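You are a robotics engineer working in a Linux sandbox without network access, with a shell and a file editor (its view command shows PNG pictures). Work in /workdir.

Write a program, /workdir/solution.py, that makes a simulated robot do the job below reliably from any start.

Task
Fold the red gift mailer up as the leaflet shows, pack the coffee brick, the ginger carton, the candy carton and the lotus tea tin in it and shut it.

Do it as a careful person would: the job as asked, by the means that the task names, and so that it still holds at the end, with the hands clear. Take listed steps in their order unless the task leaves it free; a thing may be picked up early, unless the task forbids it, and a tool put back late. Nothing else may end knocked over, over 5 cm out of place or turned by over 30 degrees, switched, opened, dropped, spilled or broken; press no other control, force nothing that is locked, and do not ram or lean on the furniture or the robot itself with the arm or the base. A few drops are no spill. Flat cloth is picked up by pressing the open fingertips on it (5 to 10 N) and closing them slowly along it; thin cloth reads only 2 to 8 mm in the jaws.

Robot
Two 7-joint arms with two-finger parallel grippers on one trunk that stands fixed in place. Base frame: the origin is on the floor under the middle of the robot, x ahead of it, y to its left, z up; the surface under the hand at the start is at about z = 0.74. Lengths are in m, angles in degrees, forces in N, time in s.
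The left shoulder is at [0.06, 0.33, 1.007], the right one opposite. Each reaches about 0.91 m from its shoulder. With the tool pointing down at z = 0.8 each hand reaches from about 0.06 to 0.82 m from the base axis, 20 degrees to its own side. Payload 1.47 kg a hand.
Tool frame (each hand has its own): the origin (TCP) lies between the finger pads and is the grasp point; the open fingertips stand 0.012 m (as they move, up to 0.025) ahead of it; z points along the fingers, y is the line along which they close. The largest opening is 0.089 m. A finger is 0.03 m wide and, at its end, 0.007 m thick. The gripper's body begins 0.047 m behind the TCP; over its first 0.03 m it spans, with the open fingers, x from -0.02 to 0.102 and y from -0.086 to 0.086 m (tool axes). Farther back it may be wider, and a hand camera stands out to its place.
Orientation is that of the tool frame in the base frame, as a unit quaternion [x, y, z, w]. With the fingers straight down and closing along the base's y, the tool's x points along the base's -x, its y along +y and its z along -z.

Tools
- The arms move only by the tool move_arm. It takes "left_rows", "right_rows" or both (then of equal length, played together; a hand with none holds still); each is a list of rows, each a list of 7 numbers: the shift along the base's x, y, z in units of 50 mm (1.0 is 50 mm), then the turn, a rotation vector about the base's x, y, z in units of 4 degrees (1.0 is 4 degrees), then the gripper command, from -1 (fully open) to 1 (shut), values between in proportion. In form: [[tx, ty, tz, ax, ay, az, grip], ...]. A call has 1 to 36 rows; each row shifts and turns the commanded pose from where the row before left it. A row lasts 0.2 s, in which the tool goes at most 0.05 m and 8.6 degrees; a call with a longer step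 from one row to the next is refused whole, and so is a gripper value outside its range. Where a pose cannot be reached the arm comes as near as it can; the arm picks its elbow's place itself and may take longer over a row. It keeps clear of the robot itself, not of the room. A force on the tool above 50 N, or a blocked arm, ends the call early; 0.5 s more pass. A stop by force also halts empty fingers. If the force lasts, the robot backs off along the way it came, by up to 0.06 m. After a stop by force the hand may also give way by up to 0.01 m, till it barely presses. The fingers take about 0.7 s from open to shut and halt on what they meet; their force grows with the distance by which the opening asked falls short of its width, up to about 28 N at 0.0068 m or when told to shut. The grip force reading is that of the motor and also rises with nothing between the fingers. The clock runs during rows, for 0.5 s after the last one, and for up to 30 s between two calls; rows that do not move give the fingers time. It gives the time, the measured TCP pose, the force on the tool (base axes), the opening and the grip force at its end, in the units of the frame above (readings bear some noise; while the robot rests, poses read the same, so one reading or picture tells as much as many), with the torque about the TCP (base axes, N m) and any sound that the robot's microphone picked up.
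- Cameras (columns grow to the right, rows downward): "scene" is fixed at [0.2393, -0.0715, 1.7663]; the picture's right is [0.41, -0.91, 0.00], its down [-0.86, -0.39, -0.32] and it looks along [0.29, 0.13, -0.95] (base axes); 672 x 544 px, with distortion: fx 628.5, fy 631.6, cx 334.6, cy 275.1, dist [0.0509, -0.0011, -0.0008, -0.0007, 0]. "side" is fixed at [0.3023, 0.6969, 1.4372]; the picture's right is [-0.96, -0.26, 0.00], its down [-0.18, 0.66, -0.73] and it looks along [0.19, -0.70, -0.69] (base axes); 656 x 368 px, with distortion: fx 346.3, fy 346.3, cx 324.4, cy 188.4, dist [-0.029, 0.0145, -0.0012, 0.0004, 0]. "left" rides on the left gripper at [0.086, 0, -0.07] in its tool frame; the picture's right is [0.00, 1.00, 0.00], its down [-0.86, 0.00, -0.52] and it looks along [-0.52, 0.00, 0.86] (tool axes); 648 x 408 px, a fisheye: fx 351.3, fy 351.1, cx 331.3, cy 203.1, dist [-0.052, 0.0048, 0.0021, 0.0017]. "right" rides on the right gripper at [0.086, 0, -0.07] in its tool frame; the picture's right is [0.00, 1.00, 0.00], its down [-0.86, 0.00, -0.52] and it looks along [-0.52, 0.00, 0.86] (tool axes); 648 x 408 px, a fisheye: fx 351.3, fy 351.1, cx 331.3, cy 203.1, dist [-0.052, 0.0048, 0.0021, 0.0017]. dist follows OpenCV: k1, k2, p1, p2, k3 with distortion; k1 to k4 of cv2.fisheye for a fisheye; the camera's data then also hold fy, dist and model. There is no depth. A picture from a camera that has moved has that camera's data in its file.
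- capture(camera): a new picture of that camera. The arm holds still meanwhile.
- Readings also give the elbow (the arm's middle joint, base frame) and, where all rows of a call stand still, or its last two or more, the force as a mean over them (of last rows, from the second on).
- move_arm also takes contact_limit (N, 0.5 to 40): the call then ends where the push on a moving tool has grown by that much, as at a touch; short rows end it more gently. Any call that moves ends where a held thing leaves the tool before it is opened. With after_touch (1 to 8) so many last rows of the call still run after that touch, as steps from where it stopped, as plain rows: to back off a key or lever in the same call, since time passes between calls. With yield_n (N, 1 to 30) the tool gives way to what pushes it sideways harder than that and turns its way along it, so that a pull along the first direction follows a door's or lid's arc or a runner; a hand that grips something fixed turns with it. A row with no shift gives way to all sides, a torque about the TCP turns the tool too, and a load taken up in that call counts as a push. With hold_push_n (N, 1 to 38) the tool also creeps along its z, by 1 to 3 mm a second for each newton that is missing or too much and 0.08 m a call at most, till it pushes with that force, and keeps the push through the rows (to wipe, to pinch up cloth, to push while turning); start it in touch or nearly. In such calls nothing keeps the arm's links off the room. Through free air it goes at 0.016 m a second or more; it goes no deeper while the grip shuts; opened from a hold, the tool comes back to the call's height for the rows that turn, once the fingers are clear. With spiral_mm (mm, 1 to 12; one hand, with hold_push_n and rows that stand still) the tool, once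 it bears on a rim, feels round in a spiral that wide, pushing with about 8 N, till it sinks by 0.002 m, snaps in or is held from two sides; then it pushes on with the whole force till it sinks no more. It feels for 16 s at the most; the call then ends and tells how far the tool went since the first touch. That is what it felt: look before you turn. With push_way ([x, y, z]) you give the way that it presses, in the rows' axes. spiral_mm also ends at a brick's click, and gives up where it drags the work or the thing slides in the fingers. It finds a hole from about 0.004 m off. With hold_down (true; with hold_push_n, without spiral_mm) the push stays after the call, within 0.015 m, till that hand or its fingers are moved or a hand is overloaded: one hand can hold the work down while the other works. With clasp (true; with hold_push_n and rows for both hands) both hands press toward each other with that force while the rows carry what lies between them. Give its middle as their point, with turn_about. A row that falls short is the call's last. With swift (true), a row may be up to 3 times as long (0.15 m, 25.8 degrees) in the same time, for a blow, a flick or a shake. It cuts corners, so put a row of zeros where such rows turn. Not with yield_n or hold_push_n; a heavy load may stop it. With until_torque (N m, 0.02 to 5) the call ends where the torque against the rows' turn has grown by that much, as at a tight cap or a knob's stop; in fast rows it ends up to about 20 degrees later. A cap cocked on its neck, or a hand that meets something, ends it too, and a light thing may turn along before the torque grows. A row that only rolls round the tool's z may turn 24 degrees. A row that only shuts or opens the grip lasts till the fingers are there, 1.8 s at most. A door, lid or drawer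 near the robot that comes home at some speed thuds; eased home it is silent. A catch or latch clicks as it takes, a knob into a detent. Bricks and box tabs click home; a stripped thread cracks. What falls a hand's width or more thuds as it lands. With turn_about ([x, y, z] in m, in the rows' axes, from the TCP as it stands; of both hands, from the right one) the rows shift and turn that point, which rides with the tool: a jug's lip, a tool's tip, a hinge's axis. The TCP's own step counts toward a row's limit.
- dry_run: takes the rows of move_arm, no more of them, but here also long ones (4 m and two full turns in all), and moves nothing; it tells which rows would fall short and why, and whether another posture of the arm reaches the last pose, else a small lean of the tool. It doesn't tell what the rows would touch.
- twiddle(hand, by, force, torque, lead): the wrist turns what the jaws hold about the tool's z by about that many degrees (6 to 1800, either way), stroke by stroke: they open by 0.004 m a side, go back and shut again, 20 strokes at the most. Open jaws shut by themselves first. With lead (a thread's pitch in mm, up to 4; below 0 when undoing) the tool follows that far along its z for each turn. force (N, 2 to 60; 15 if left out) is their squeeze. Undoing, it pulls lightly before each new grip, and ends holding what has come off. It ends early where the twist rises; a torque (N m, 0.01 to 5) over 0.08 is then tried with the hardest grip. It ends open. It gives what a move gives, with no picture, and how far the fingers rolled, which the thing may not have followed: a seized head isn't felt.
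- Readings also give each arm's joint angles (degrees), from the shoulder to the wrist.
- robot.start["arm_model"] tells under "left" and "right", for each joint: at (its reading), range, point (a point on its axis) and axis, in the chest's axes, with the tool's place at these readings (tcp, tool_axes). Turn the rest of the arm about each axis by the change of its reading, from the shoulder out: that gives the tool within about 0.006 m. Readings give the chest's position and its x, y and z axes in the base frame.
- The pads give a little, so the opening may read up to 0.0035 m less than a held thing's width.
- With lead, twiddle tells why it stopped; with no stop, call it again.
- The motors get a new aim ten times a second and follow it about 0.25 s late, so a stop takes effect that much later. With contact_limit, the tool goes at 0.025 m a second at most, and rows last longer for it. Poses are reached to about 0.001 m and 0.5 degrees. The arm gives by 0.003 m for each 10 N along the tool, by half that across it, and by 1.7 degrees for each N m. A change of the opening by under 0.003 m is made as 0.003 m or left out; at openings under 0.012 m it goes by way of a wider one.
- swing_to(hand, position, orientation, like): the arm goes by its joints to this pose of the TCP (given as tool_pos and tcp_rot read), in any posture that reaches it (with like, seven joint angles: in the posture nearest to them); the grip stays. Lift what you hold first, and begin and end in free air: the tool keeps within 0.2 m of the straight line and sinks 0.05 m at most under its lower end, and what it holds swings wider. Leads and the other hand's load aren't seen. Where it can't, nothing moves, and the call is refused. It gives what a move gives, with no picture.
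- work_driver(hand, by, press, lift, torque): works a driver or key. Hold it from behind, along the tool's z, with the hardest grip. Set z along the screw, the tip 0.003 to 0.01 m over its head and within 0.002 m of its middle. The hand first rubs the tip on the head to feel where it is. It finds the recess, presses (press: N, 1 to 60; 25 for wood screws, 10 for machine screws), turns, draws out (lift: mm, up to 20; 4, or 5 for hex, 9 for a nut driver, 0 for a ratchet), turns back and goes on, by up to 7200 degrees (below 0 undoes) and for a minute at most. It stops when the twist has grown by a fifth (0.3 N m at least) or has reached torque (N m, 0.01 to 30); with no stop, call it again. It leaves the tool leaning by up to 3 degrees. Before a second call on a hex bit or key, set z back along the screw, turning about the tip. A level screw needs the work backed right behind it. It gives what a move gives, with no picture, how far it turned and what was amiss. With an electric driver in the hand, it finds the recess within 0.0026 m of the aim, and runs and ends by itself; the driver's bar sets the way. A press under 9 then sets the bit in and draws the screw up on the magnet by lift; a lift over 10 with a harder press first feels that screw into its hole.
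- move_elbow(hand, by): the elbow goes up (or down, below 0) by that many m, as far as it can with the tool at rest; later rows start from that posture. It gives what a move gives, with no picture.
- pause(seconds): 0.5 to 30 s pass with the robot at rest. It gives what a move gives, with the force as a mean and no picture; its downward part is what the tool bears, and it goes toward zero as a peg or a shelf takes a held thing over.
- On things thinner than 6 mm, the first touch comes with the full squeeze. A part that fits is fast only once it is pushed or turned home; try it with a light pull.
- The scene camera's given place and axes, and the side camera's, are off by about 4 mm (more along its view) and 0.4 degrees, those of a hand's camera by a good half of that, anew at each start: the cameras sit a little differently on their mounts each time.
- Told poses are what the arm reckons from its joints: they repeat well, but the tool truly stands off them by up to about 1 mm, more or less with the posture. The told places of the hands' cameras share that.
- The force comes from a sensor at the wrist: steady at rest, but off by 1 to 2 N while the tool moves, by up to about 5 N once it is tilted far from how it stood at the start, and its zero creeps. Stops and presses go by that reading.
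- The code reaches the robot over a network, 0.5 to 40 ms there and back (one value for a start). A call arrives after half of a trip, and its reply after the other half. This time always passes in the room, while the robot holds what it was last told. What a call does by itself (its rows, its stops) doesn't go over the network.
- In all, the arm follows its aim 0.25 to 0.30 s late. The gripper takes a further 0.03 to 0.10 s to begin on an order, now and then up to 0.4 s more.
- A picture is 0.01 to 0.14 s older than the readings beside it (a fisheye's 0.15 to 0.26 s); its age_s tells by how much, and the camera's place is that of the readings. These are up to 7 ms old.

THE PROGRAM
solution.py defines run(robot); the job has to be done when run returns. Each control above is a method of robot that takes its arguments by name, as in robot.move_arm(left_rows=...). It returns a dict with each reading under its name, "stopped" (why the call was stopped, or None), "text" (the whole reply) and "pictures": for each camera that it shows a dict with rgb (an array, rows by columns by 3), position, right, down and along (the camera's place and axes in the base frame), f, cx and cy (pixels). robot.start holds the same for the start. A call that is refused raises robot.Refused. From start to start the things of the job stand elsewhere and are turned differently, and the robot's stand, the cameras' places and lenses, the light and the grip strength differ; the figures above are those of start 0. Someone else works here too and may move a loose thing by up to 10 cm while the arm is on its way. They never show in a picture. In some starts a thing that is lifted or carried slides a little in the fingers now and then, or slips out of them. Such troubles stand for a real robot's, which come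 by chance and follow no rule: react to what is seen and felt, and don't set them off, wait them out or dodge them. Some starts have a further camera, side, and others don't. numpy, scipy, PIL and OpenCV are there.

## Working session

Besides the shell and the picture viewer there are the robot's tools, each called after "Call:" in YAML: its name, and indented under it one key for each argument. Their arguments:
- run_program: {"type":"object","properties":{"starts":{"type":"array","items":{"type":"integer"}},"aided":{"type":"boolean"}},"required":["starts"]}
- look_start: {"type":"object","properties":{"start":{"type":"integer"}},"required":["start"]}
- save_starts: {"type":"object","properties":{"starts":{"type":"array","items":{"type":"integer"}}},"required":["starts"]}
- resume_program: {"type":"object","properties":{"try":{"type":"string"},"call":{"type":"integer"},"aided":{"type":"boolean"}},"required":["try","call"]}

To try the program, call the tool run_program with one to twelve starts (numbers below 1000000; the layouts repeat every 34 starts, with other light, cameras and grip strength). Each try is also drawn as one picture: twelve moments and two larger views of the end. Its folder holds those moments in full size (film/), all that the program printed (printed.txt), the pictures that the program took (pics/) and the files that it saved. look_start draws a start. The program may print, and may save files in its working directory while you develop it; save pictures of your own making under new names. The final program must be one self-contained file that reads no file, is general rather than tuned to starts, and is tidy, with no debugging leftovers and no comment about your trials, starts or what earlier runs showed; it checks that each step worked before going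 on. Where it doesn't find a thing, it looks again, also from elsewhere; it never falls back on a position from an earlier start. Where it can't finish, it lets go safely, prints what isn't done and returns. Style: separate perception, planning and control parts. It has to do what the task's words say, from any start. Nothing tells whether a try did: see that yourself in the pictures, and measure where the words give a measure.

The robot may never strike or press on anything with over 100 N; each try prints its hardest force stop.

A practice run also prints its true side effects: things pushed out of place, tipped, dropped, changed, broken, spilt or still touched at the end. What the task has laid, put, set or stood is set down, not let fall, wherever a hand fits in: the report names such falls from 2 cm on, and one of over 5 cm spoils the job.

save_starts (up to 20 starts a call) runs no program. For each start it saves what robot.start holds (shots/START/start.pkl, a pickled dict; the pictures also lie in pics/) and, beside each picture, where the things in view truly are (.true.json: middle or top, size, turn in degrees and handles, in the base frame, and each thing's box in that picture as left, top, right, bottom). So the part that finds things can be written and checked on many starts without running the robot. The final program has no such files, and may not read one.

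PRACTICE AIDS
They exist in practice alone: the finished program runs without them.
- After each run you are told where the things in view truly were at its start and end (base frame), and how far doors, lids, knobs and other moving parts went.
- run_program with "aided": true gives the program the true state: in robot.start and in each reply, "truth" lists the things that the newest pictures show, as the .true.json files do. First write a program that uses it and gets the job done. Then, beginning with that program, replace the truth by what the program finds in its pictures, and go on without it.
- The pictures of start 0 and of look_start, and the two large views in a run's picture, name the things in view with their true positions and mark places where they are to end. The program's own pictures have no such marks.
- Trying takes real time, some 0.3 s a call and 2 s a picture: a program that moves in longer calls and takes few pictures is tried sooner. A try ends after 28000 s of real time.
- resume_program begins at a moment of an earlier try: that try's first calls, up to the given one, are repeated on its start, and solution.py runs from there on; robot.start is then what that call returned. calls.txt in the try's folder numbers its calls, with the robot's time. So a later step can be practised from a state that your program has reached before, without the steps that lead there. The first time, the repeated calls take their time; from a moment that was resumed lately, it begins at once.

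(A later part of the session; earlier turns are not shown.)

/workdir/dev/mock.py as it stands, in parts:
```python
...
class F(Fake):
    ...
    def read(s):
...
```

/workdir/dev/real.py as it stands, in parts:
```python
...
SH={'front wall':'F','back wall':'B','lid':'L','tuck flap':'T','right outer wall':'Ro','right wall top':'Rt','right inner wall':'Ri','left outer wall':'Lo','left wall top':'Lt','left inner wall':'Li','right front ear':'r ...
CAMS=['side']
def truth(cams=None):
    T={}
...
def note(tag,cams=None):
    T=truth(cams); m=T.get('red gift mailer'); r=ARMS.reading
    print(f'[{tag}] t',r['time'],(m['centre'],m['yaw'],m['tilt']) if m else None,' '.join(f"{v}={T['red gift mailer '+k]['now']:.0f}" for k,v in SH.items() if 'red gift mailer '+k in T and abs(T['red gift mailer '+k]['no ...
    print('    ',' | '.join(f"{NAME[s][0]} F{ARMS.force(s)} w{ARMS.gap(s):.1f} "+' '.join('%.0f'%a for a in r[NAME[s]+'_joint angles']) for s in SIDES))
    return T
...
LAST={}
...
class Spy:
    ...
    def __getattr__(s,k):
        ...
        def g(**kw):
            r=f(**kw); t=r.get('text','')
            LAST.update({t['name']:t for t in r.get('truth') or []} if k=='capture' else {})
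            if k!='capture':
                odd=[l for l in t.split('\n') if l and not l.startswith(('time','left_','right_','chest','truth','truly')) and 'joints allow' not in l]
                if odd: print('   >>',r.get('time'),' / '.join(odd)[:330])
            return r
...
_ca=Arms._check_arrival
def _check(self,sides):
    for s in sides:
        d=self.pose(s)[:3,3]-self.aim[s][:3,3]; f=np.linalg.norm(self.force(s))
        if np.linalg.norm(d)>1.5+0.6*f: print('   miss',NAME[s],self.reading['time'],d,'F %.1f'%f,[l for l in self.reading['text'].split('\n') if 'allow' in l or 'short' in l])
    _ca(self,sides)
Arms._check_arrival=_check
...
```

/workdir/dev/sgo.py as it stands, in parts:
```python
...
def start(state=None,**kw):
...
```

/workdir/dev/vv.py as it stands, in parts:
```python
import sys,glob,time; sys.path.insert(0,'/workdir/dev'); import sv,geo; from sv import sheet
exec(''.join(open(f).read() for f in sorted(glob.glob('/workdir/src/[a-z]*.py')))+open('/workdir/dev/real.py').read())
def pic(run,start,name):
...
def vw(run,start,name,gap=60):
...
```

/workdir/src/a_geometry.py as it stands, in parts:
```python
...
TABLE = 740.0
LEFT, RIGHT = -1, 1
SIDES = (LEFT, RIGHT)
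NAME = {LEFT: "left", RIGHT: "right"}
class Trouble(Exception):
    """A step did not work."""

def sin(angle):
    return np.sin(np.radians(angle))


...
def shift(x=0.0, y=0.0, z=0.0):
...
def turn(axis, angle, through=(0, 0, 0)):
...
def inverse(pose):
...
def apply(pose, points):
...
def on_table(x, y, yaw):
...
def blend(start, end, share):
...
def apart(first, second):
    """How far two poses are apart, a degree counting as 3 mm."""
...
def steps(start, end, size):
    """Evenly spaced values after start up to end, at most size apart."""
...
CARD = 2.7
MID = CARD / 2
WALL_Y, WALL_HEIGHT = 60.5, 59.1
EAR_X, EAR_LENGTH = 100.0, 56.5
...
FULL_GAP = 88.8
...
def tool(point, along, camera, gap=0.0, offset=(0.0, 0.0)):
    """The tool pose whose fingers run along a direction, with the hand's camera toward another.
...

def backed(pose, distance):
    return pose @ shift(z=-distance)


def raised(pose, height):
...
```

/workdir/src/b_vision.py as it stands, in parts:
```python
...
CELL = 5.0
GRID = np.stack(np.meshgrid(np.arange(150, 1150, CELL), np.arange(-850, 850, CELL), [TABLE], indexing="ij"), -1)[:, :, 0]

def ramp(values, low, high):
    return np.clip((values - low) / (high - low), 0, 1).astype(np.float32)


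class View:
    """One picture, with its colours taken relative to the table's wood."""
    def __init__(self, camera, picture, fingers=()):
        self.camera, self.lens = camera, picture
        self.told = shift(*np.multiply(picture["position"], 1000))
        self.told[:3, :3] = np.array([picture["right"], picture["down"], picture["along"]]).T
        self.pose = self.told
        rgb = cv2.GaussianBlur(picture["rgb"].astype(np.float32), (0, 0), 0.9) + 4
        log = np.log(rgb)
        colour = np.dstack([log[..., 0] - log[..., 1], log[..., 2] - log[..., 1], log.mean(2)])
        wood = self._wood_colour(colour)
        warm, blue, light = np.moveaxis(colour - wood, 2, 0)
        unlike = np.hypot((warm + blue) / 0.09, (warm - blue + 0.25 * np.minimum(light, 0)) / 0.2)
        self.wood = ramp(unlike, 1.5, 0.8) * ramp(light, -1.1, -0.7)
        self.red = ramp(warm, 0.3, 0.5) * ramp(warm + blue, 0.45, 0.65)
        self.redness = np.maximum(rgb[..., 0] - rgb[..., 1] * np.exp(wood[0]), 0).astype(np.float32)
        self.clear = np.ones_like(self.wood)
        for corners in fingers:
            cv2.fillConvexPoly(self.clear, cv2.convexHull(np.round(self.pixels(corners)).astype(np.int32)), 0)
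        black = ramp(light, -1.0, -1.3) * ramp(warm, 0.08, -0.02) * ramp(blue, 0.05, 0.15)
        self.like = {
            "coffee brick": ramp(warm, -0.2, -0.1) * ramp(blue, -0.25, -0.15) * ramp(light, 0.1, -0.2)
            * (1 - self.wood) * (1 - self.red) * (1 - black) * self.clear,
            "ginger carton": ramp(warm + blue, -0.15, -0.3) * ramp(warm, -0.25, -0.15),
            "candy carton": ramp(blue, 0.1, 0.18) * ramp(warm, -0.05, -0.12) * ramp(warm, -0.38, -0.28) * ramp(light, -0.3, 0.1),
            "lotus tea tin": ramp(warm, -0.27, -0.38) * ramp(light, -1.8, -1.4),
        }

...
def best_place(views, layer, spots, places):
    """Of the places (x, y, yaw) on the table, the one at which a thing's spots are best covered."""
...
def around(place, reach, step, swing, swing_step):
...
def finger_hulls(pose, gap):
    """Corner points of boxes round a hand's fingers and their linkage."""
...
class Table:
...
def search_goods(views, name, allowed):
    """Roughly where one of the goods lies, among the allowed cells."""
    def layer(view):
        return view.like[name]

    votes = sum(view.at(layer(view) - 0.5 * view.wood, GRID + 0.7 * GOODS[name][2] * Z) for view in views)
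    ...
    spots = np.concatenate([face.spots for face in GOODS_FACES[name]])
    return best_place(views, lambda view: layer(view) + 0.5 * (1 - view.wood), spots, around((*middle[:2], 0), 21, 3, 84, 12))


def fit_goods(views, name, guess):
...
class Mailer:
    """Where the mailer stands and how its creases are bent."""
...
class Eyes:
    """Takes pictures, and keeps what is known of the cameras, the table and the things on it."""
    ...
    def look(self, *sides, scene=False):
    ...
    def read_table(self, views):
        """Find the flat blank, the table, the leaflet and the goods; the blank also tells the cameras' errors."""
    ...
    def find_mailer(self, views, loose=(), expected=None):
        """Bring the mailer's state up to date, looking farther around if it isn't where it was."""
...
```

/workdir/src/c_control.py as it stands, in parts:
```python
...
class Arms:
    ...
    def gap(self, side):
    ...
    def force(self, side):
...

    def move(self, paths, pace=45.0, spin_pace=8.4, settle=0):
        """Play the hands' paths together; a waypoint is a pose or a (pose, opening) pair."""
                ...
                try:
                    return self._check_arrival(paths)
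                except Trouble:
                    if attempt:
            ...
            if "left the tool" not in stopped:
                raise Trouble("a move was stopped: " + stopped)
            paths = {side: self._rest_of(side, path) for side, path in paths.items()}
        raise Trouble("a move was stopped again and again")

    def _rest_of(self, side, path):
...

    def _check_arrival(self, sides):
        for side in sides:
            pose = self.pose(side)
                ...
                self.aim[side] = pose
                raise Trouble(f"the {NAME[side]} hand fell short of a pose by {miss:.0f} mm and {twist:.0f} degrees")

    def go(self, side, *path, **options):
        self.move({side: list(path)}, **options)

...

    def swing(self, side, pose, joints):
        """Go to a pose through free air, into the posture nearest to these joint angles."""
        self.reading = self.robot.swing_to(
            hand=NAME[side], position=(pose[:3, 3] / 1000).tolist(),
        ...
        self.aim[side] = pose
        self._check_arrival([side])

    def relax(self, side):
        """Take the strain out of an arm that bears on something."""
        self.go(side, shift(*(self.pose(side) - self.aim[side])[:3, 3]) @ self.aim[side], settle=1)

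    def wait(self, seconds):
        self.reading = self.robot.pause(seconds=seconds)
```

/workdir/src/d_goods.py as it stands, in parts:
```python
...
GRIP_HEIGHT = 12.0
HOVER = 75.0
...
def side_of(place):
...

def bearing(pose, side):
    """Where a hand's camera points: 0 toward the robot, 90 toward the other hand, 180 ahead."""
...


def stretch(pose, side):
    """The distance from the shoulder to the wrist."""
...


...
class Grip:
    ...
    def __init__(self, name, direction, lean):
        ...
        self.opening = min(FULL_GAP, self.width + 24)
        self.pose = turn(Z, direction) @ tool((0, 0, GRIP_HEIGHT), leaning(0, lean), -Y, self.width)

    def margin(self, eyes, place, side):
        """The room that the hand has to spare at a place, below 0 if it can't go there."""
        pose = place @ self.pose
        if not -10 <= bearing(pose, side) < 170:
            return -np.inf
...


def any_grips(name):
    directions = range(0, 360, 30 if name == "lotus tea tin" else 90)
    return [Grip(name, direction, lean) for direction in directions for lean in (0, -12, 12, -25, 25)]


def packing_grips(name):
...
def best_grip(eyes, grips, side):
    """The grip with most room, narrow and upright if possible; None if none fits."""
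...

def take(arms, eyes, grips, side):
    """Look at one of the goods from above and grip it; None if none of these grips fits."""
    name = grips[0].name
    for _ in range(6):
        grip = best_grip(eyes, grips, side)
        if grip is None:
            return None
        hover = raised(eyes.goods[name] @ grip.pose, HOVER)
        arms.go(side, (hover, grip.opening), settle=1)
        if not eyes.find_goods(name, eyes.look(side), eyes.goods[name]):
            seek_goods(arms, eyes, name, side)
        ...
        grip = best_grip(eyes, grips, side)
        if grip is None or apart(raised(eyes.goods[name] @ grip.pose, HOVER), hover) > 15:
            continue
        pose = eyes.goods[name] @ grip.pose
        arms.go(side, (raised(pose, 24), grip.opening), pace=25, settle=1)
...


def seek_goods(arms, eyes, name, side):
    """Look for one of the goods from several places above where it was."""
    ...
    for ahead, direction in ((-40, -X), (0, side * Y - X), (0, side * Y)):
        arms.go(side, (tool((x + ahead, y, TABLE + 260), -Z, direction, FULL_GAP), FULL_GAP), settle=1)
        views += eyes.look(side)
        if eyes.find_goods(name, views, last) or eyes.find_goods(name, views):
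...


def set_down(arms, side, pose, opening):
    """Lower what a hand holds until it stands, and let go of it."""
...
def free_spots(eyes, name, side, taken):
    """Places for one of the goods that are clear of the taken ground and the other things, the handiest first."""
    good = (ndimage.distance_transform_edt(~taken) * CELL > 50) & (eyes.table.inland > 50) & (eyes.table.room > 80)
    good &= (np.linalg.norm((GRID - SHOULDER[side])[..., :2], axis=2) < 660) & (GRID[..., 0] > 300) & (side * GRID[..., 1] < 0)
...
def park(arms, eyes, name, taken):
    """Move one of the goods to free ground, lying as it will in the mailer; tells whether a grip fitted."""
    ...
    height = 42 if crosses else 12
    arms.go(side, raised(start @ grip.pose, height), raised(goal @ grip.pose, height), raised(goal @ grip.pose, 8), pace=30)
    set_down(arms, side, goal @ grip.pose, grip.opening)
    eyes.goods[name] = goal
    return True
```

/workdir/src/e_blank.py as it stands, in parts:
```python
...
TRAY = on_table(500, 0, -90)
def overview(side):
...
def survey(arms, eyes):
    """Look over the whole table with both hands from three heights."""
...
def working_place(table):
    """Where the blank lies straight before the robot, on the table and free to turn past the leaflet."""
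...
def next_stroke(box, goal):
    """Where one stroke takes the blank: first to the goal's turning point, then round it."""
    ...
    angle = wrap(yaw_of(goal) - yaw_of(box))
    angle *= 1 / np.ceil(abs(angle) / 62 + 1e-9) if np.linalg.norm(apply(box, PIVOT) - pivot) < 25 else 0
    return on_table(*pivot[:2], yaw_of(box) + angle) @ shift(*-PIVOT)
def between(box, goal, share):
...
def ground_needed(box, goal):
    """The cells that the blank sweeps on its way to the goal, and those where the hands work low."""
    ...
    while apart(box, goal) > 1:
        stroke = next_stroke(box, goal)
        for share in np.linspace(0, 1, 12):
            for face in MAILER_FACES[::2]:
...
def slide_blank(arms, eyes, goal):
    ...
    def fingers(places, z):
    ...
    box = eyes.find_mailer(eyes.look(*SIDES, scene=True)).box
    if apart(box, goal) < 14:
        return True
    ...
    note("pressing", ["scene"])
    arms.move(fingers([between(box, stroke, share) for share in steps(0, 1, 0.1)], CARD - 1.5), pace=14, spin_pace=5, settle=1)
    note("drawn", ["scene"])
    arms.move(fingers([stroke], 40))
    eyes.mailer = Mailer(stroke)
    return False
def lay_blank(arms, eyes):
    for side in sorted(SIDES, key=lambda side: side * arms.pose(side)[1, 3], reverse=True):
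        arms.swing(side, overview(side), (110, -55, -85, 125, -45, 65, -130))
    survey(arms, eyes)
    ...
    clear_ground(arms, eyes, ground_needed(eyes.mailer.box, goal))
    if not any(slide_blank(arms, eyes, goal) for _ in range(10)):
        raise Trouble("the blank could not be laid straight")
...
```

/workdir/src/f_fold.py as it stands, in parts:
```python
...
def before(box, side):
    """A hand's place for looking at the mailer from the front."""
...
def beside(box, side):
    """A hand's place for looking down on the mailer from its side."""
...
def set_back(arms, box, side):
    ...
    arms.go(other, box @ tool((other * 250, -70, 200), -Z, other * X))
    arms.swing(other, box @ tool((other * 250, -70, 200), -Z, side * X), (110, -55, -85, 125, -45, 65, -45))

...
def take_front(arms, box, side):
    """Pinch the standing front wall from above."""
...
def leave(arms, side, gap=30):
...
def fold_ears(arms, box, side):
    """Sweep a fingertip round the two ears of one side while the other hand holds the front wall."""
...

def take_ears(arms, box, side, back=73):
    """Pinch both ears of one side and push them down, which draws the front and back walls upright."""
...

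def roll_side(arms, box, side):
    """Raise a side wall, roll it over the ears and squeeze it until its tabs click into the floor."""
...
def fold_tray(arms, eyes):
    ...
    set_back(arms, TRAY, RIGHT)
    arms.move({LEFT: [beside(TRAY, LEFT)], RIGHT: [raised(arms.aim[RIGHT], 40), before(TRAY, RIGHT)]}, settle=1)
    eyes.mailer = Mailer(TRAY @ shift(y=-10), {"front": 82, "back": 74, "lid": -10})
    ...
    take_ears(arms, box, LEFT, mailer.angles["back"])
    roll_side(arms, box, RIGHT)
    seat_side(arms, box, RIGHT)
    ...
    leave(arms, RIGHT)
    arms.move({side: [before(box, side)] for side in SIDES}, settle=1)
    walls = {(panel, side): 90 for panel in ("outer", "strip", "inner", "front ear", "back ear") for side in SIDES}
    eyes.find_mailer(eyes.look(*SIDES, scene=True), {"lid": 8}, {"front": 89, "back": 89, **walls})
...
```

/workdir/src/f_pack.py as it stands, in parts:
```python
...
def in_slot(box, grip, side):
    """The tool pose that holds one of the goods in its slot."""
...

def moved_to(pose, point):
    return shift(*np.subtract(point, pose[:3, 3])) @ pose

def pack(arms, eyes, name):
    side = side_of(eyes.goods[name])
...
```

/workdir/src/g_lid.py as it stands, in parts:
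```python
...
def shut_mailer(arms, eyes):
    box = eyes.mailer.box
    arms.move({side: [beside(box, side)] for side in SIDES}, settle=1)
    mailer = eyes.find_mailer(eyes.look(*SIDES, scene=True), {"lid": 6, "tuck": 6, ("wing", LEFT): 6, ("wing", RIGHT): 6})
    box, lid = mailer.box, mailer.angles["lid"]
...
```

```bash
cd /workdir; python - <<'EOF'
def sub(p,*pairs):
    p='/workdir/src/'+p; s=open(p).read()
    for a,b in pairs:
        assert a in s,(p,a)
        s=s.replace(a,b)
    open(p,'w').write(s)
sub('b_vision.py',
('''        self.wood = ramp(unlike, 1.5, 0.8) * ramp(light, -1.1, -0.7)
''','''        self.wood = cv2.morphologyEx(ramp(unlike, 1.5, 0.8) * ramp(light, -1.1, -0.7), cv2.MORPH_OPEN, LETTERING)
'''),
('ramp(warm, -0.2, -0.1) * ramp(blue, -0.25, -0.15) * ramp(light, 0.1, -0.2)','ramp(warm, -0.2, -0.1) * ramp(warm + blue, -0.25, -0.1) * ramp(light, 0.1, -0.2)'),
('''

def ramp(''','''LETTERING = cv2.getStructuringElement(cv2.MORPH_ELLIPSE, (9, 9))


def ramp('''),
('''    return best_place(views, lambda view: layer(view) + 0.5 * (1 - view.wood), spots, around((*middle[:2], 0), 21, 3, 84, 12))''',
'''    places = around((*middle[:2], 0), 30, 3, 0 if name == "lotus tea tin" else 84, 12)
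    return best_place(views, lambda view: layer(view) + 0.5 * (1 - view.wood) * view.clear, spots, places)'''),
)
sub('a_geometry.py',('''def sin(angle):''','''class Slipped(Trouble):
    """A thing left the fingers that carried it."""


def sin(angle):'''))
sub('c_control.py',
('def move(self, paths, pace=45.0, spin_pace=8.4, settle=0):','def move(self, paths, pace=45.0, spin_pace=8.4, settle=0, carrying=False):'),
('''                    return self._check_arrival(paths)
''','''                    return self._check_arrival(paths, settle)
'''),
('''                raise Trouble("a move was stopped: " + stopped)
''','''                raise Trouble("a move was stopped: " + stopped)
            if carrying:
                raise Slipped(stopped)
'''),
('''    def _check_arrival(self, sides):
''','''    def _check_arrival(self, sides, settled=False):
        """Make sure that the hands got there; a free hand at rest also shows where its aim truly lies."""
'''),
('''and {twist:.0f} degrees")
''','''and {twist:.0f} degrees")
            if settled and np.linalg.norm(self.force(side)) < 2.5:
                self.aim[side] = blend(self.aim[side], pose, 0.5)
'''),
('''    def swing(self, side, pose, joints):
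        """Go to a pose through free air, into the posture nearest to these joint angles."""
''','''    def swing(self, side, pose):
        """Go to a pose through free air, into a posture with the elbow out and the wrist well bent."""
        joints = (110, -60, -85, 125, -50, 70, bearing(pose, side) - 130)
'''),
('''        self._check_arrival([side])
''','''        self._check_arrival([side])

    def stand(self, poses):
        """Bring the hands to rest in free air, each in a good posture."""
        self.move({side: [pose] for side, pose in poses.items()})
        for side, pose in poses.items():
            self.swing(side, pose)
'''),
)
s=open('/workdir/src/d_goods.py').read()
a=s.index('def bearing('); b=s.index('def stretch(')
bearing=s[a:b]
open('/workdir/src/d_goods.py','w').write(s[:a]+s[b:])
sub('a_geometry.py',('def backed(',bearing+'def backed('))
sub('d_goods.py',
('tool((0, 0, GRIP_HEIGHT), leaning','tool((0, 0, GRIP_HEIGHT + max(0, lean - 20) / 8), leaning'),
('if not -10 <= bearing(pose, side) < 170:','if not -10 <= bearing(pose, side) < 230:'),
('for lean in (0, -12, 12, -25, 25)]','for lean in (0, -12, 12, -25, 25, 40)]'),
('''def take(arms''','''def halfway(start, goal, side):
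    """The pose midway between two others, with the wrist turning the way that its joint allows."""
    twist = turn(Z, -side * (bearing(goal, side) - bearing(start, side)) / 2)
    return blend(moved_to(twist @ start, start[:3, 3]), moved_to(inverse(twist) @ goal, goal[:3, 3]), 0.5)


def take(arms'''),
('''        arms.go(side, (hover, grip.opening), settle=1)
''','''        arms.go(side, (halfway(arms.aim[side], hover, side), grip.opening), hover, settle=1)
'''),
('''        if grip is None or apart(raised(eyes.goods[name] @ grip.pose, HOVER), hover) > 15:
            continue
''','''        if grip is None or apart(raised(eyes.goods[name] @ grip.pose, HOVER), hover) > 25:
            continue
'''),
('''    for _ in range(6):
        grip = best_grip(eyes, grips, side)
''','''    for _ in range(8):
        grip = best_grip(eyes, grips, side)
'''),
('''        grip = best_grip(eyes, grips, side)
        if grip is None or apart(raised(eyes.goods[name] @ grip.pose, HOVER), hover) > 25:
            continue
        pose = eyes.goods[name] @ grip.pose
''','''        place = min((eyes.goods[name] @ turn(Z, angle) for angle in (0, 180)), key=lambda place: apart(place @ grip.pose, hover))
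        eyes.goods[name], pose = place, place @ grip.pose
        if apart(raised(pose, HOVER), hover) > 25 or grip.margin(eyes, place, side) < -3:
            continue
'''),
('* CELL > 50) &','* CELL > 58) &'),
('''    arms.go(side, raised(start @ grip.pose, height), raised(goal @ grip.pose, height), raised(goal @ grip.pose, 8), pace=30)
    set_down(arms, side, goal @ grip.pose, grip.opening)
    eyes.goods[name] = goal
    return True
''','''    here, there = raised(start @ grip.pose, height), raised(goal @ grip.pose, height)
    if carry(arms, eyes, grip, side, here, halfway(here, there, side), there, raised(goal @ grip.pose, 8)):
        set_down(arms, side, goal @ grip.pose, grip.opening)
        eyes.goods[name] = goal
    return True
'''),
('''def set_down(''','''def carry(arms, eyes, grip, side, *path):
    """Take one of the goods along a path; if it slips out on the way, find it and tell so."""
    try:
        arms.go(side, *path, pace=30, settle=1, carrying=True)
        if abs(arms.gap(side) - grip.width + 1) < 3:
            return True
    except Slipped:
        pass
    eyes.goods[grip.name] = on_table(*arms.aim[side][:2, 3], 0)
    arms.grip({side: grip.width + 6})
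    arms.go(side, raised(arms.aim[side], 90))
    seek_goods(arms, eyes, grip.name, side)
    return False


def set_down('''),
('''        arms.go(side, (tool((x + ahead, y, TABLE + 260), -Z, direction, FULL_GAP), FULL_GAP), settle=1)
''','''        stand = tool((x + ahead, y, TABLE + 260), -Z, direction, FULL_GAP)
        arms.go(side, (halfway(arms.aim[side], stand, side), FULL_GAP), stand, settle=1)
'''),
)
s=open('/workdir/src/f_pack.py').read()
a=s.index('def moved_to('); b=s.index('def pack(')
sub('a_geometry.py',('def backed(',s[a:b]+'def backed('))
open('/workdir/src/f_pack.py','w').write(s[:a]+'''def try_packing(arms, eyes, name):
    """Take one of the goods round the lid and set it in its slot; tells whether it got there."""
    def outside(pose, y):
        x, _, z = apply(inverse(box), pose[:3, 3])
        return moved_to(pose, apply(box, (side * max(side * x, 290), y, z)))

    side, box = side_of(eyes.goods[name]), eyes.mailer.box
    gate = box @ tool((side * 300, -60, 160), -Z, side * -0.5 * X - Y)
    arms.go(side, halfway(arms.aim[side], gate, side), gate)
    grip = take(arms, eyes, packing_grips(name), side)
    if grip is None:
        if not park(arms, eyes, name, ground_needed(TRAY, TRAY)):
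            raise Trouble(f"no grip fits the {name}")
        return False
    lifted = raised(arms.aim[side], 42)
    aside = outside(lifted, min(apply(inverse(box), lifted[:3, 3])[1], 120))
    gate = moved_to(in_slot(box, grip, side), apply(box, (side * 270, -50, lifted[2, 3] - TABLE)))
    if not carry(arms, eyes, grip, side, lifted, aside, halfway(aside, gate, side), gate):
        return False
    note("gate " + name, [NAME[side]])
    box = eyes.find_mailer(eyes.look(-side, scene=True), {"lid": 4}).box
    slot = in_slot(box, grip, side)
    if not carry(arms, eyes, grip, side, raised(gate, 32), raised(slot, 72), raised(slot, 30)):
        return False
    note("over " + name, [NAME[side]])
    set_down(arms, side, slot, grip.width + 6)
    note("put " + name, [NAME[side]])
    return True


def pack(arms, eyes, name):
    for _ in range(6):
        side = side_of(eyes.goods[name])
        packed = try_packing(arms, eyes, name)
        watch = before(eyes.mailer.box, side)
        arms.go(side, raised(arms.aim[side], 40), halfway(raised(arms.aim[side], 40), watch, side), watch)
        if packed:
            del eyes.goods[name]
            return
    raise Trouble(f"the {name} could not be packed")
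''')
sub('e_blank.py',
('arms.swing(side, overview(side), (110, -55, -85, 125, -45, 65, -130))','arms.swing(side, overview(side))'),
('- pivot) < 25 else 0','- pivot) < 35 else 0'),
('for _ in range(10)):','for _ in range(16)):'),
('''    stroke = next_stroke(box, goal)
    arms.move(fingers([box], 12))''','''    stroke = next_stroke(box, goal)
    arms.move(fingers([box], 12))'''),
('for share in steps(0, 1, 0.1)], CARD - 1.5)','for share in steps(0, 1.1, 0.1)], CARD - 1.5)'),
('''    arms.move(fingers([stroke], 40))
''','''    arms.move(fingers([between(box, stroke, 1.1)], 40))
'''),
('if apart(box, goal) < 14:','if apart(box, goal) < 16:'),
)
s=open('/workdir/src/f_fold.py').read()
a=s.index('def take_ears('); b=s.index('def roll_side(')
s=s[:a]+'''def take_back(arms, box, side, angle, goal):
    """Pinch a back ear and draw the back wall up by it."""
    grip = box @ tool((side * (EAR_X + 1), 33, 30), -Z, -Y, CARD)
    arms.go(side, (raised(grip, 60), 40), settle=1)
    arms.go(side, grip, pace=25)
    arms.grip({side: 0})
    crease = apply(box, (0, WALL_Y, MID))
    arms.go(side, *(turn(box[:3, 0], (goal - angle) * share, crease) @ grip for share in (0.5, 1)), pace=5, settle=1)


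def take_ears(arms, box, side):
    """Pinch both ears of one side together."""
    grip = box @ tool((side * EAR_X, 0, 21), -Z, -Y, CARD)
    arms.go(side, (raised(grip, 65), 40), settle=1)
    arms.go(side, grip, pace=25, settle=1)
    arms.grip({side: 12})
    arms.grip({side: 0})


def square_walls(arms, eyes, side):
    """Push the pinched ears down, which draws the front and back walls upright."""
    angles = eyes.mailer.angles
    for _ in range(4):
        lacking = min(87.5 - (angles["front"] + angles["back"]) / 2, 90 - max(angles["front"], angles["back"]))
        if lacking < 1.5:
            break
        arms.go(side, raised(arms.aim[side], -0.9 * lacking - 1), pace=4, settle=1)
        note("pushed")
        expected = {wall: angles[wall] + 0.8 * lacking for wall in ("front", "back")}
        angles = eyes.find_mailer(eyes.look(*SIDES, scene=True), {"front": 4, "back": 4, "lid": 3}, expected).angles
    arms.relax(side)
    note("relaxed", ["side", "scene"])


'''+s[b:]
a=s.index('    arms.move({LEFT: [beside(TRAY'); b=s.index('    roll_side(arms, box, RIGHT)')
s=s[:a]+'''    arms.go(RIGHT, raised(arms.aim[RIGHT], 40))
    arms.stand({LEFT: beside(TRAY, LEFT), RIGHT: before(TRAY, RIGHT)})
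    eyes.mailer = Mailer(TRAY @ shift(y=-12), {"front": 77, "back": 75, "lid": -10})
    box = eyes.find_mailer(eyes.look(*SIDES, scene=True), {"front": 8, "back": 8, "lid": 10, ("front ear", RIGHT): 10}).box
    take_front(arms, box, LEFT)
    fold_ears(arms, box, RIGHT)
    arms.stand({RIGHT: beside(box, RIGHT)})
    take_front(arms, box, RIGHT)
    leave(arms, LEFT)
    fold_ears(arms, box, LEFT)
    leave(arms, RIGHT)
    arms.stand({LEFT: beside(box, LEFT), RIGHT: before(box, RIGHT)})
    ears = {(ear, side): 86 for ear in ("front ear", "back ear") for side in SIDES}
    walls = {"front": 6, "back": 6, "lid": 5}
    note("ears done", ["side", "scene"])
    mailer = eyes.find_mailer(eyes.look(*SIDES, scene=True), {**walls, **dict.fromkeys(ears, 4)}, {"front": 80, "back": 68, **ears})
    take_back(arms, mailer.box, RIGHT, mailer.angles["back"], mailer.angles["front"] + 1)
    note("back taken", ["side", "scene"])
    box = eyes.find_mailer(eyes.look(*SIDES, scene=True), walls, {"back": mailer.angles["front"]}).box
    take_ears(arms, box, LEFT)
    note("ears pinched", ["side", "scene"])
    leave(arms, RIGHT)
    arms.stand({RIGHT: beside(box, RIGHT)})
    square_walls(arms, eyes, LEFT)
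    box = eyes.mailer.box
'''+s[b:]
s=s.replace('''    arms.move({side: [before(box, side)] for side in SIDES}, settle=1)
''','''    arms.stand({side: before(box, side) for side in SIDES})
''').replace("-Z, side * X), (110, -55, -85, 125, -45, 65, -45))","-Z, side * X))")
open('/workdir/src/f_fold.py','w').write(s)
sub('g_lid.py',('''    arms.move({side: [beside(box, side)] for side in SIDES}, settle=1)
    mailer =''','''    arms.stand({side: beside(box, side) for side in SIDES})
    mailer ='''))
p='/workdir/dev/real.py'; s=open(p).read()
s=s.replace('def _check(self,sides):','def _check(self,sides,settled=False):').replace('_ca(self,sides)','_ca(self,sides,settled)').replace('>1.5+0.6*f','>2+0.6*f').replace("['side']\n","['side']\n",1)
s=s.replace("T=truth(cams); m=","T=truth(cams); LAST.update(T); m=").replace("            LAST.update({t['name']:t for t in r.get('truth') or []} if k=='capture' else {})\n","            LAST.update({t['name']:t for t in r.get('truth') or []}) if k=='capture' else LAST.clear()\n")
open(p,'w').write(s)
EOF
cat > /tmp/t.py <<'EOF'
exec(open('dev/vv.py').read())
ims=[]
for r,s,n,name,t in (('053',7,'015','coffee brick',(785,269,36)),('053',7,'017','coffee brick',(785,269,36)),('053',7,'023','coffee brick',(854,242,36)),('053',7,'026','coffee brick',(854,242,36))):
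    v=vw(r,s,n,72 if n!='026' else 88); g=search_goods([v],name,(np.linalg.norm(GRID[...,:2]-(785,269),axis=2)<150)); f=fit_goods([v],name,g); print(g,f.values-t,f.support,f.share)
for s in sv.STARTS:
    S=sv.survey(s); LAST.clear()
    for o in S: LAST.update({t['name']:t for t in o['truth']})
    views=[View(o['cam'],o['pic'],finger_hulls(o['hands'][LEFT if o['cam']=='left' else RIGHT],88.8) if o['cam']!='scene' else ()) for o in S]
    eyes=Eyes(None,None); eyes.read_table(views); print(s,working_place(eyes.table)[0,3])
for side in SIDES:
    a=tool((400,0,800),-Z,-X); b=tool((500,0,800),-Z,X+-side*0.5*Y); print(bearing(a,side),bearing(halfway(a,b,side),side),bearing(b,side))
EOF
python /tmp/t.py | sed 's/see //; s/ \[.*\] err//' | awk '{printf "%s;", $0} /^[0-9]+ /{print ""}' | tr -s ' '; python dev/mock.py 3 | grep -v "set down"
```

```text
[783. 267. 36.] [ 1.2 0.6 -0.3] 32 0.7272727272727273;[786. 267. 36.] [ 1.7 -0.7 0.1] 37 0.8604651162790697;[856. 242. 36.] [ 2.1 0.7 -0.1] 30 0.8333333333333334;[853. 239. 36.] [-0.2 -2.2 -2.7] 37 0.74; blank [ 0.2 1.4 -0.1] n 1195 0.98; coffee brick [-3.1 -0.4 1.4] n 119 0.83 like 0.90; ginger carton [-1.9 -0. 0.5] n 84 0.87 like 1.00; candy carton [ 0.7 0.3 -0.8] n 143 0.78 like 0.99; lotus tea tin [ 1.6 -1.3 0. ] n 146 0.76 like 0.95;2 425.0;
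 blank [-0.7 -1.5 -0.4] n 1113 0.97; coffee brick [-1.5 -1.4 0.5] n 214 0.78 like 0.99; ginger carton [-0.6 -1. -0.1] n 163 0.84 like 1.00; candy carton [-2.7 -2.7 -0.8] n 71 0.87 like 1.00; lotus tea tin [-1.4 0.5 0. ] n 105 0.84 like 0.98;3 475.0;
 blank [-0.6 0. -0.8] n 1392 0.96; coffee brick [ 1. -0.6 -0.8] n 209 0.89 like 0.97; ginger carton [ 1.4 0.6 -0.9] n 171 0.83 like 0.92; candy carton [-1.6 1.5 1.2] n 77 0.68 like 1.00; lotus tea tin [-1.4 1.1 0. ] n 152 0.78 like 0.90;12 420.0;
 blank [0.1 2.1 0.4] n 1414 0.97; coffee brick [ 1. -0.4 0.3] n 93 0.69 like 1.00; ginger carton [ 0.4 -0.3 -1.1] n 94 0.57 like 1.00; candy carton [ 1.6 0.5 -0.8] n 143 0.87 like 1.00; lotus tea tin [1.1 2.6 0. ] n 174 0.76 like 0.95;15 425.0;
 blank [-0.5 0.1 0.2] n 1436 0.98; coffee brick [ 3. -0.1 2.8] n 34 0.77 like 0.89; ginger carton [-0. -2.7 0.4] n 112 0.71 like 1.00; candy carton [-0.2 0.5 0. ] n 191 0.88 like 0.99; lotus tea tin [ 0.9 -0.1 0. ] n 117 0.61 like 1.00;16 420.0;
 blank [ 0. -0.7 -0.5] n 1489 0.99; coffee brick [-0.5 -1.1 -1. ] n 184 0.92 like 0.96; ginger carton [-0.2 -1.6 0.8] n 147 0.78 like 1.00; candy carton [ 0.7 -1.6 -0.1] n 161 0.88 like 0.99; lotus tea tin [ 0.6 -0.9 0. ] n 129 0.72 like 0.96;17 425.0;
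 blank [-1.4 0.2 0. ] n 1191 0.93; coffee brick [-1.8 0.7 -1.2] n 172 0.78 like 0.97; ginger carton [-1.6 1.6 2.2] n 122 0.76 like 1.00; candy carton [0.4 1. 0.5] n 129 0.56 like 1.00; lotus tea tin [-1.2 -0.5 0. ] n 144 0.63 like 0.99;19 520.0;
 blank [-0.6 -0.1 -0.1] n 1225 1.00; coffee brick [-1.5 0. 0.2] n 179 0.83 like 0.98; ginger carton [-0.5 0.1 0.7] n 155 0.76 like 1.00; candy carton [0.2 0.4 1.5] n 153 0.93 like 1.00; lotus tea tin [-0.5 1.3 0. ] n 126 0.86 like 0.97;21 425.0;
 blank [ 0.1 -0.1 -0.1] n 1366 0.97; coffee brick [ 1.2 0.5 -0. ] n 239 0.87 like 0.93; ginger carton [ 0.8 -1.1 2.1] n 113 0.65 like 1.00; candy carton [-1.8 -0.7 -0.6] n 159 0.90 like 1.00; lotus tea tin [-2.1 2. 0. ] n 119 0.80 like 1.00;22 425.0;
 blank [-1. -1. 0.1] n 1394 0.93; coffee brick [-3. -3.8 2.7] n 88 0.57 like 0.83; ginger carton [-1.6 -1.2 0.9] n 74 0.75 like 1.00; candy carton [ 0.7 -1.6 1.1] n 128 0.83 like 0.99; lotus tea tin [-0. 1.1 0. ] n 137 0.71 like 0.97;25 420.0;
 blank [ 0.5 -1.3 -0.3] n 1333 1.00; coffee brick [ 2.2 -1.9 -0.3] n 101 0.70 like 0.75; ginger carton [ 0.7 -3.4 -0.5] n 79 0.68 like 1.00; candy carton [ 0. -2.7 0.4] n 171 0.77 like 0.98; lotus tea tin [-1.3 -2. 0. ] n 99 0.69 like 1.00;31 475.0;
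 blank [-0.2 -1.3 -0.1] n 1246 0.99; coffee brick [-0.1 -1.4 -0.8] n 225 0.87 like 0.97; ginger carton [ 0.8 -2.7 0.8] n 130 0.81 like 1.00; candy carton [-1.3 -0.2 0.4] n 159 0.80 like 1.00; lotus tea tin [-0.1 0.4 0. ] n 118 0.70 like 0.85;33 475.0;
0.0 103.28252558853899 206.56505117707798;0.0 103.28252558853899 206.56505117707798;goal [475.   0.]
84.30000000000047
327.79999999999495
412.1999999999915
480.49999999998937
```

```bash
cd /workdir && ls && wc -l src/*.py dev/real.py && cat dev/mk.sh && cat dev/real.py
```

```text
__pycache__
dev
old
pics
runs
shots
solution.py
src
start0
view
  197 src/a_geometry.py
  448 src/b_vision.py
  147 src/c_control.py
  180 src/d_goods.py
  118 src/e_blank.py
  339 src/f_fold.py
   61 src/f_pack.py
  109 src/g_lid.py
   60 dev/real.py
 1659 total
#!/bin/sh
cd /workdir; cat src/[a-z]*.py dev/real.py > solution.py; printf 'def main(arms):\n' >> solution.py; sed 's/^/    /' >> solution.py; python -m py_compile solution.py


np.set_printoptions(precision=1,suppress=True,linewidth=200)
SH={'front wall':'F','back wall':'B','lid':'L','tuck flap':'T','right outer wall':'Ro','right wall top':'Rt','right inner wall':'Ri','left outer wall':'Lo','left wall top':'Lt','left inner wall':'Li','right front ear':'rf','left front ear':'lf','right back ear':'rb','left back ear':'lb','right lid wing':'rw','left lid wing':'lw'}
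CAMS=['side']
def truth(cams=None):
    T={}
    for c in cams or CAMS:
        for t in ROBOT.capture(camera=c).get('truth',[]): T[t['name']]=t
    return T
def note(tag,cams=None):
    T=truth(cams); LAST.update(T); m=T.get('red gift mailer'); r=ARMS.reading
    print(f'[{tag}] t',r['time'],(m['centre'],m['yaw'],m['tilt']) if m else None,' '.join(f"{v}={T['red gift mailer '+k]['now']:.0f}" for k,v in SH.items() if 'red gift mailer '+k in T and abs(T['red gift mailer '+k]['now'])>1.5))
    print('    ',' | '.join(f"{NAME[s][0]} F{ARMS.force(s)} w{ARMS.gap(s):.1f} "+' '.join('%.0f'%a for a in r[NAME[s]+'_joint angles']) for s in SIDES))
    return T
def tb():
    for c in('scene','side','left','right'):
        t=truth([c]).get('red gift mailer')
        if t: return on_table(t['centre'][0]*1e3,t['centre'][1]*1e3,t['yaw'])
def tg(name):
    for c in('scene','side','left','right'):
        t=truth([c]).get(name)
        if t: return on_table(t['centre'][0]*1e3,t['centre'][1]*1e3,t['yaw'])
LAST={}
KEY={'front':'front wall','back':'back wall','lid':'lid','tuck':'tuck flap'}
def tname(p): return 'red gift mailer '+(KEY[p] if p in KEY else NAME[p[1]]+' '+{'outer':'outer wall','inner':'inner wall','strip':'wall top','wing':'lid wing'}.get(p[0],p[0]))
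def report(tag,what,fit,extra=()):
    if isinstance(what,Mailer):
        t=LAST.get('red gift mailer'); f=what.figures()
        e=np.array([f[0]-t['centre'][0]*1e3,f[1]-t['centre'][1]*1e3,wrap(f[2]-t['yaw'])]) if t else None
        ang=' '.join('%s=%.0f(%s)'%(SH[tname(p)[16:]],what.angles[p],'%.0f'%LAST[tname(p)]['now'] if tname(p) in LAST else '?') for p in dict(extra))
        print('   see',tag,f,'err',e,ang,'n',fit.support,'%.2f'%fit.share)
    else:
        t=LAST.get(tag); f=np.array([*what[:2,3],yaw_of(what)])
        e=np.array([f[0]-t['centre'][0]*1e3,f[1]-t['centre'][1]*1e3,0 if 'tin' in tag else wrap(f[2]-t['yaw'],180)]) if t else None
        print('   see',tag,f,'err',e,'n',fit.support,'%.2f'%fit.share,'like %.2f'%extra)
class Spy:
    def __init__(s,r): s.r=r; s.start=r.start; s.Refused=r.Refused
    def __getattr__(s,k):
        f=getattr(s.r,k)
        def g(**kw):
            r=f(**kw); t=r.get('text','')
            LAST.update({t['name']:t for t in r.get('truth') or []}) if k=='capture' else LAST.clear()
            if k!='capture':
                odd=[l for l in t.split('\n') if l and not l.startswith(('time','left_','right_','chest','truth','truly')) and 'joints allow' not in l]
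                if odd: print('   >>',r.get('time'),' / '.join(odd)[:330])
            return r
        return g
_ca=Arms._check_arrival
def _check(self,sides,settled=False):
    for s in sides:
        d=self.pose(s)[:3,3]-self.aim[s][:3,3]; f=np.linalg.norm(self.force(s))
        if np.linalg.norm(d)>2+0.6*f: print('   miss',NAME[s],self.reading['time'],d,'F %.1f'%f,[l for l in self.reading['text'].split('\n') if 'allow' in l or 'short' in l])
    _ca(self,sides,settled)
Arms._check_arrival=_check
def run(robot):
    global ROBOT,ARMS,eyes
    ROBOT=Spy(robot); ARMS=Arms(ROBOT); eyes=Eyes(ROBOT,ARMS)
    try: main(ARMS)
    except Trouble as e: print('TROUBLE',e); note('trouble')
```

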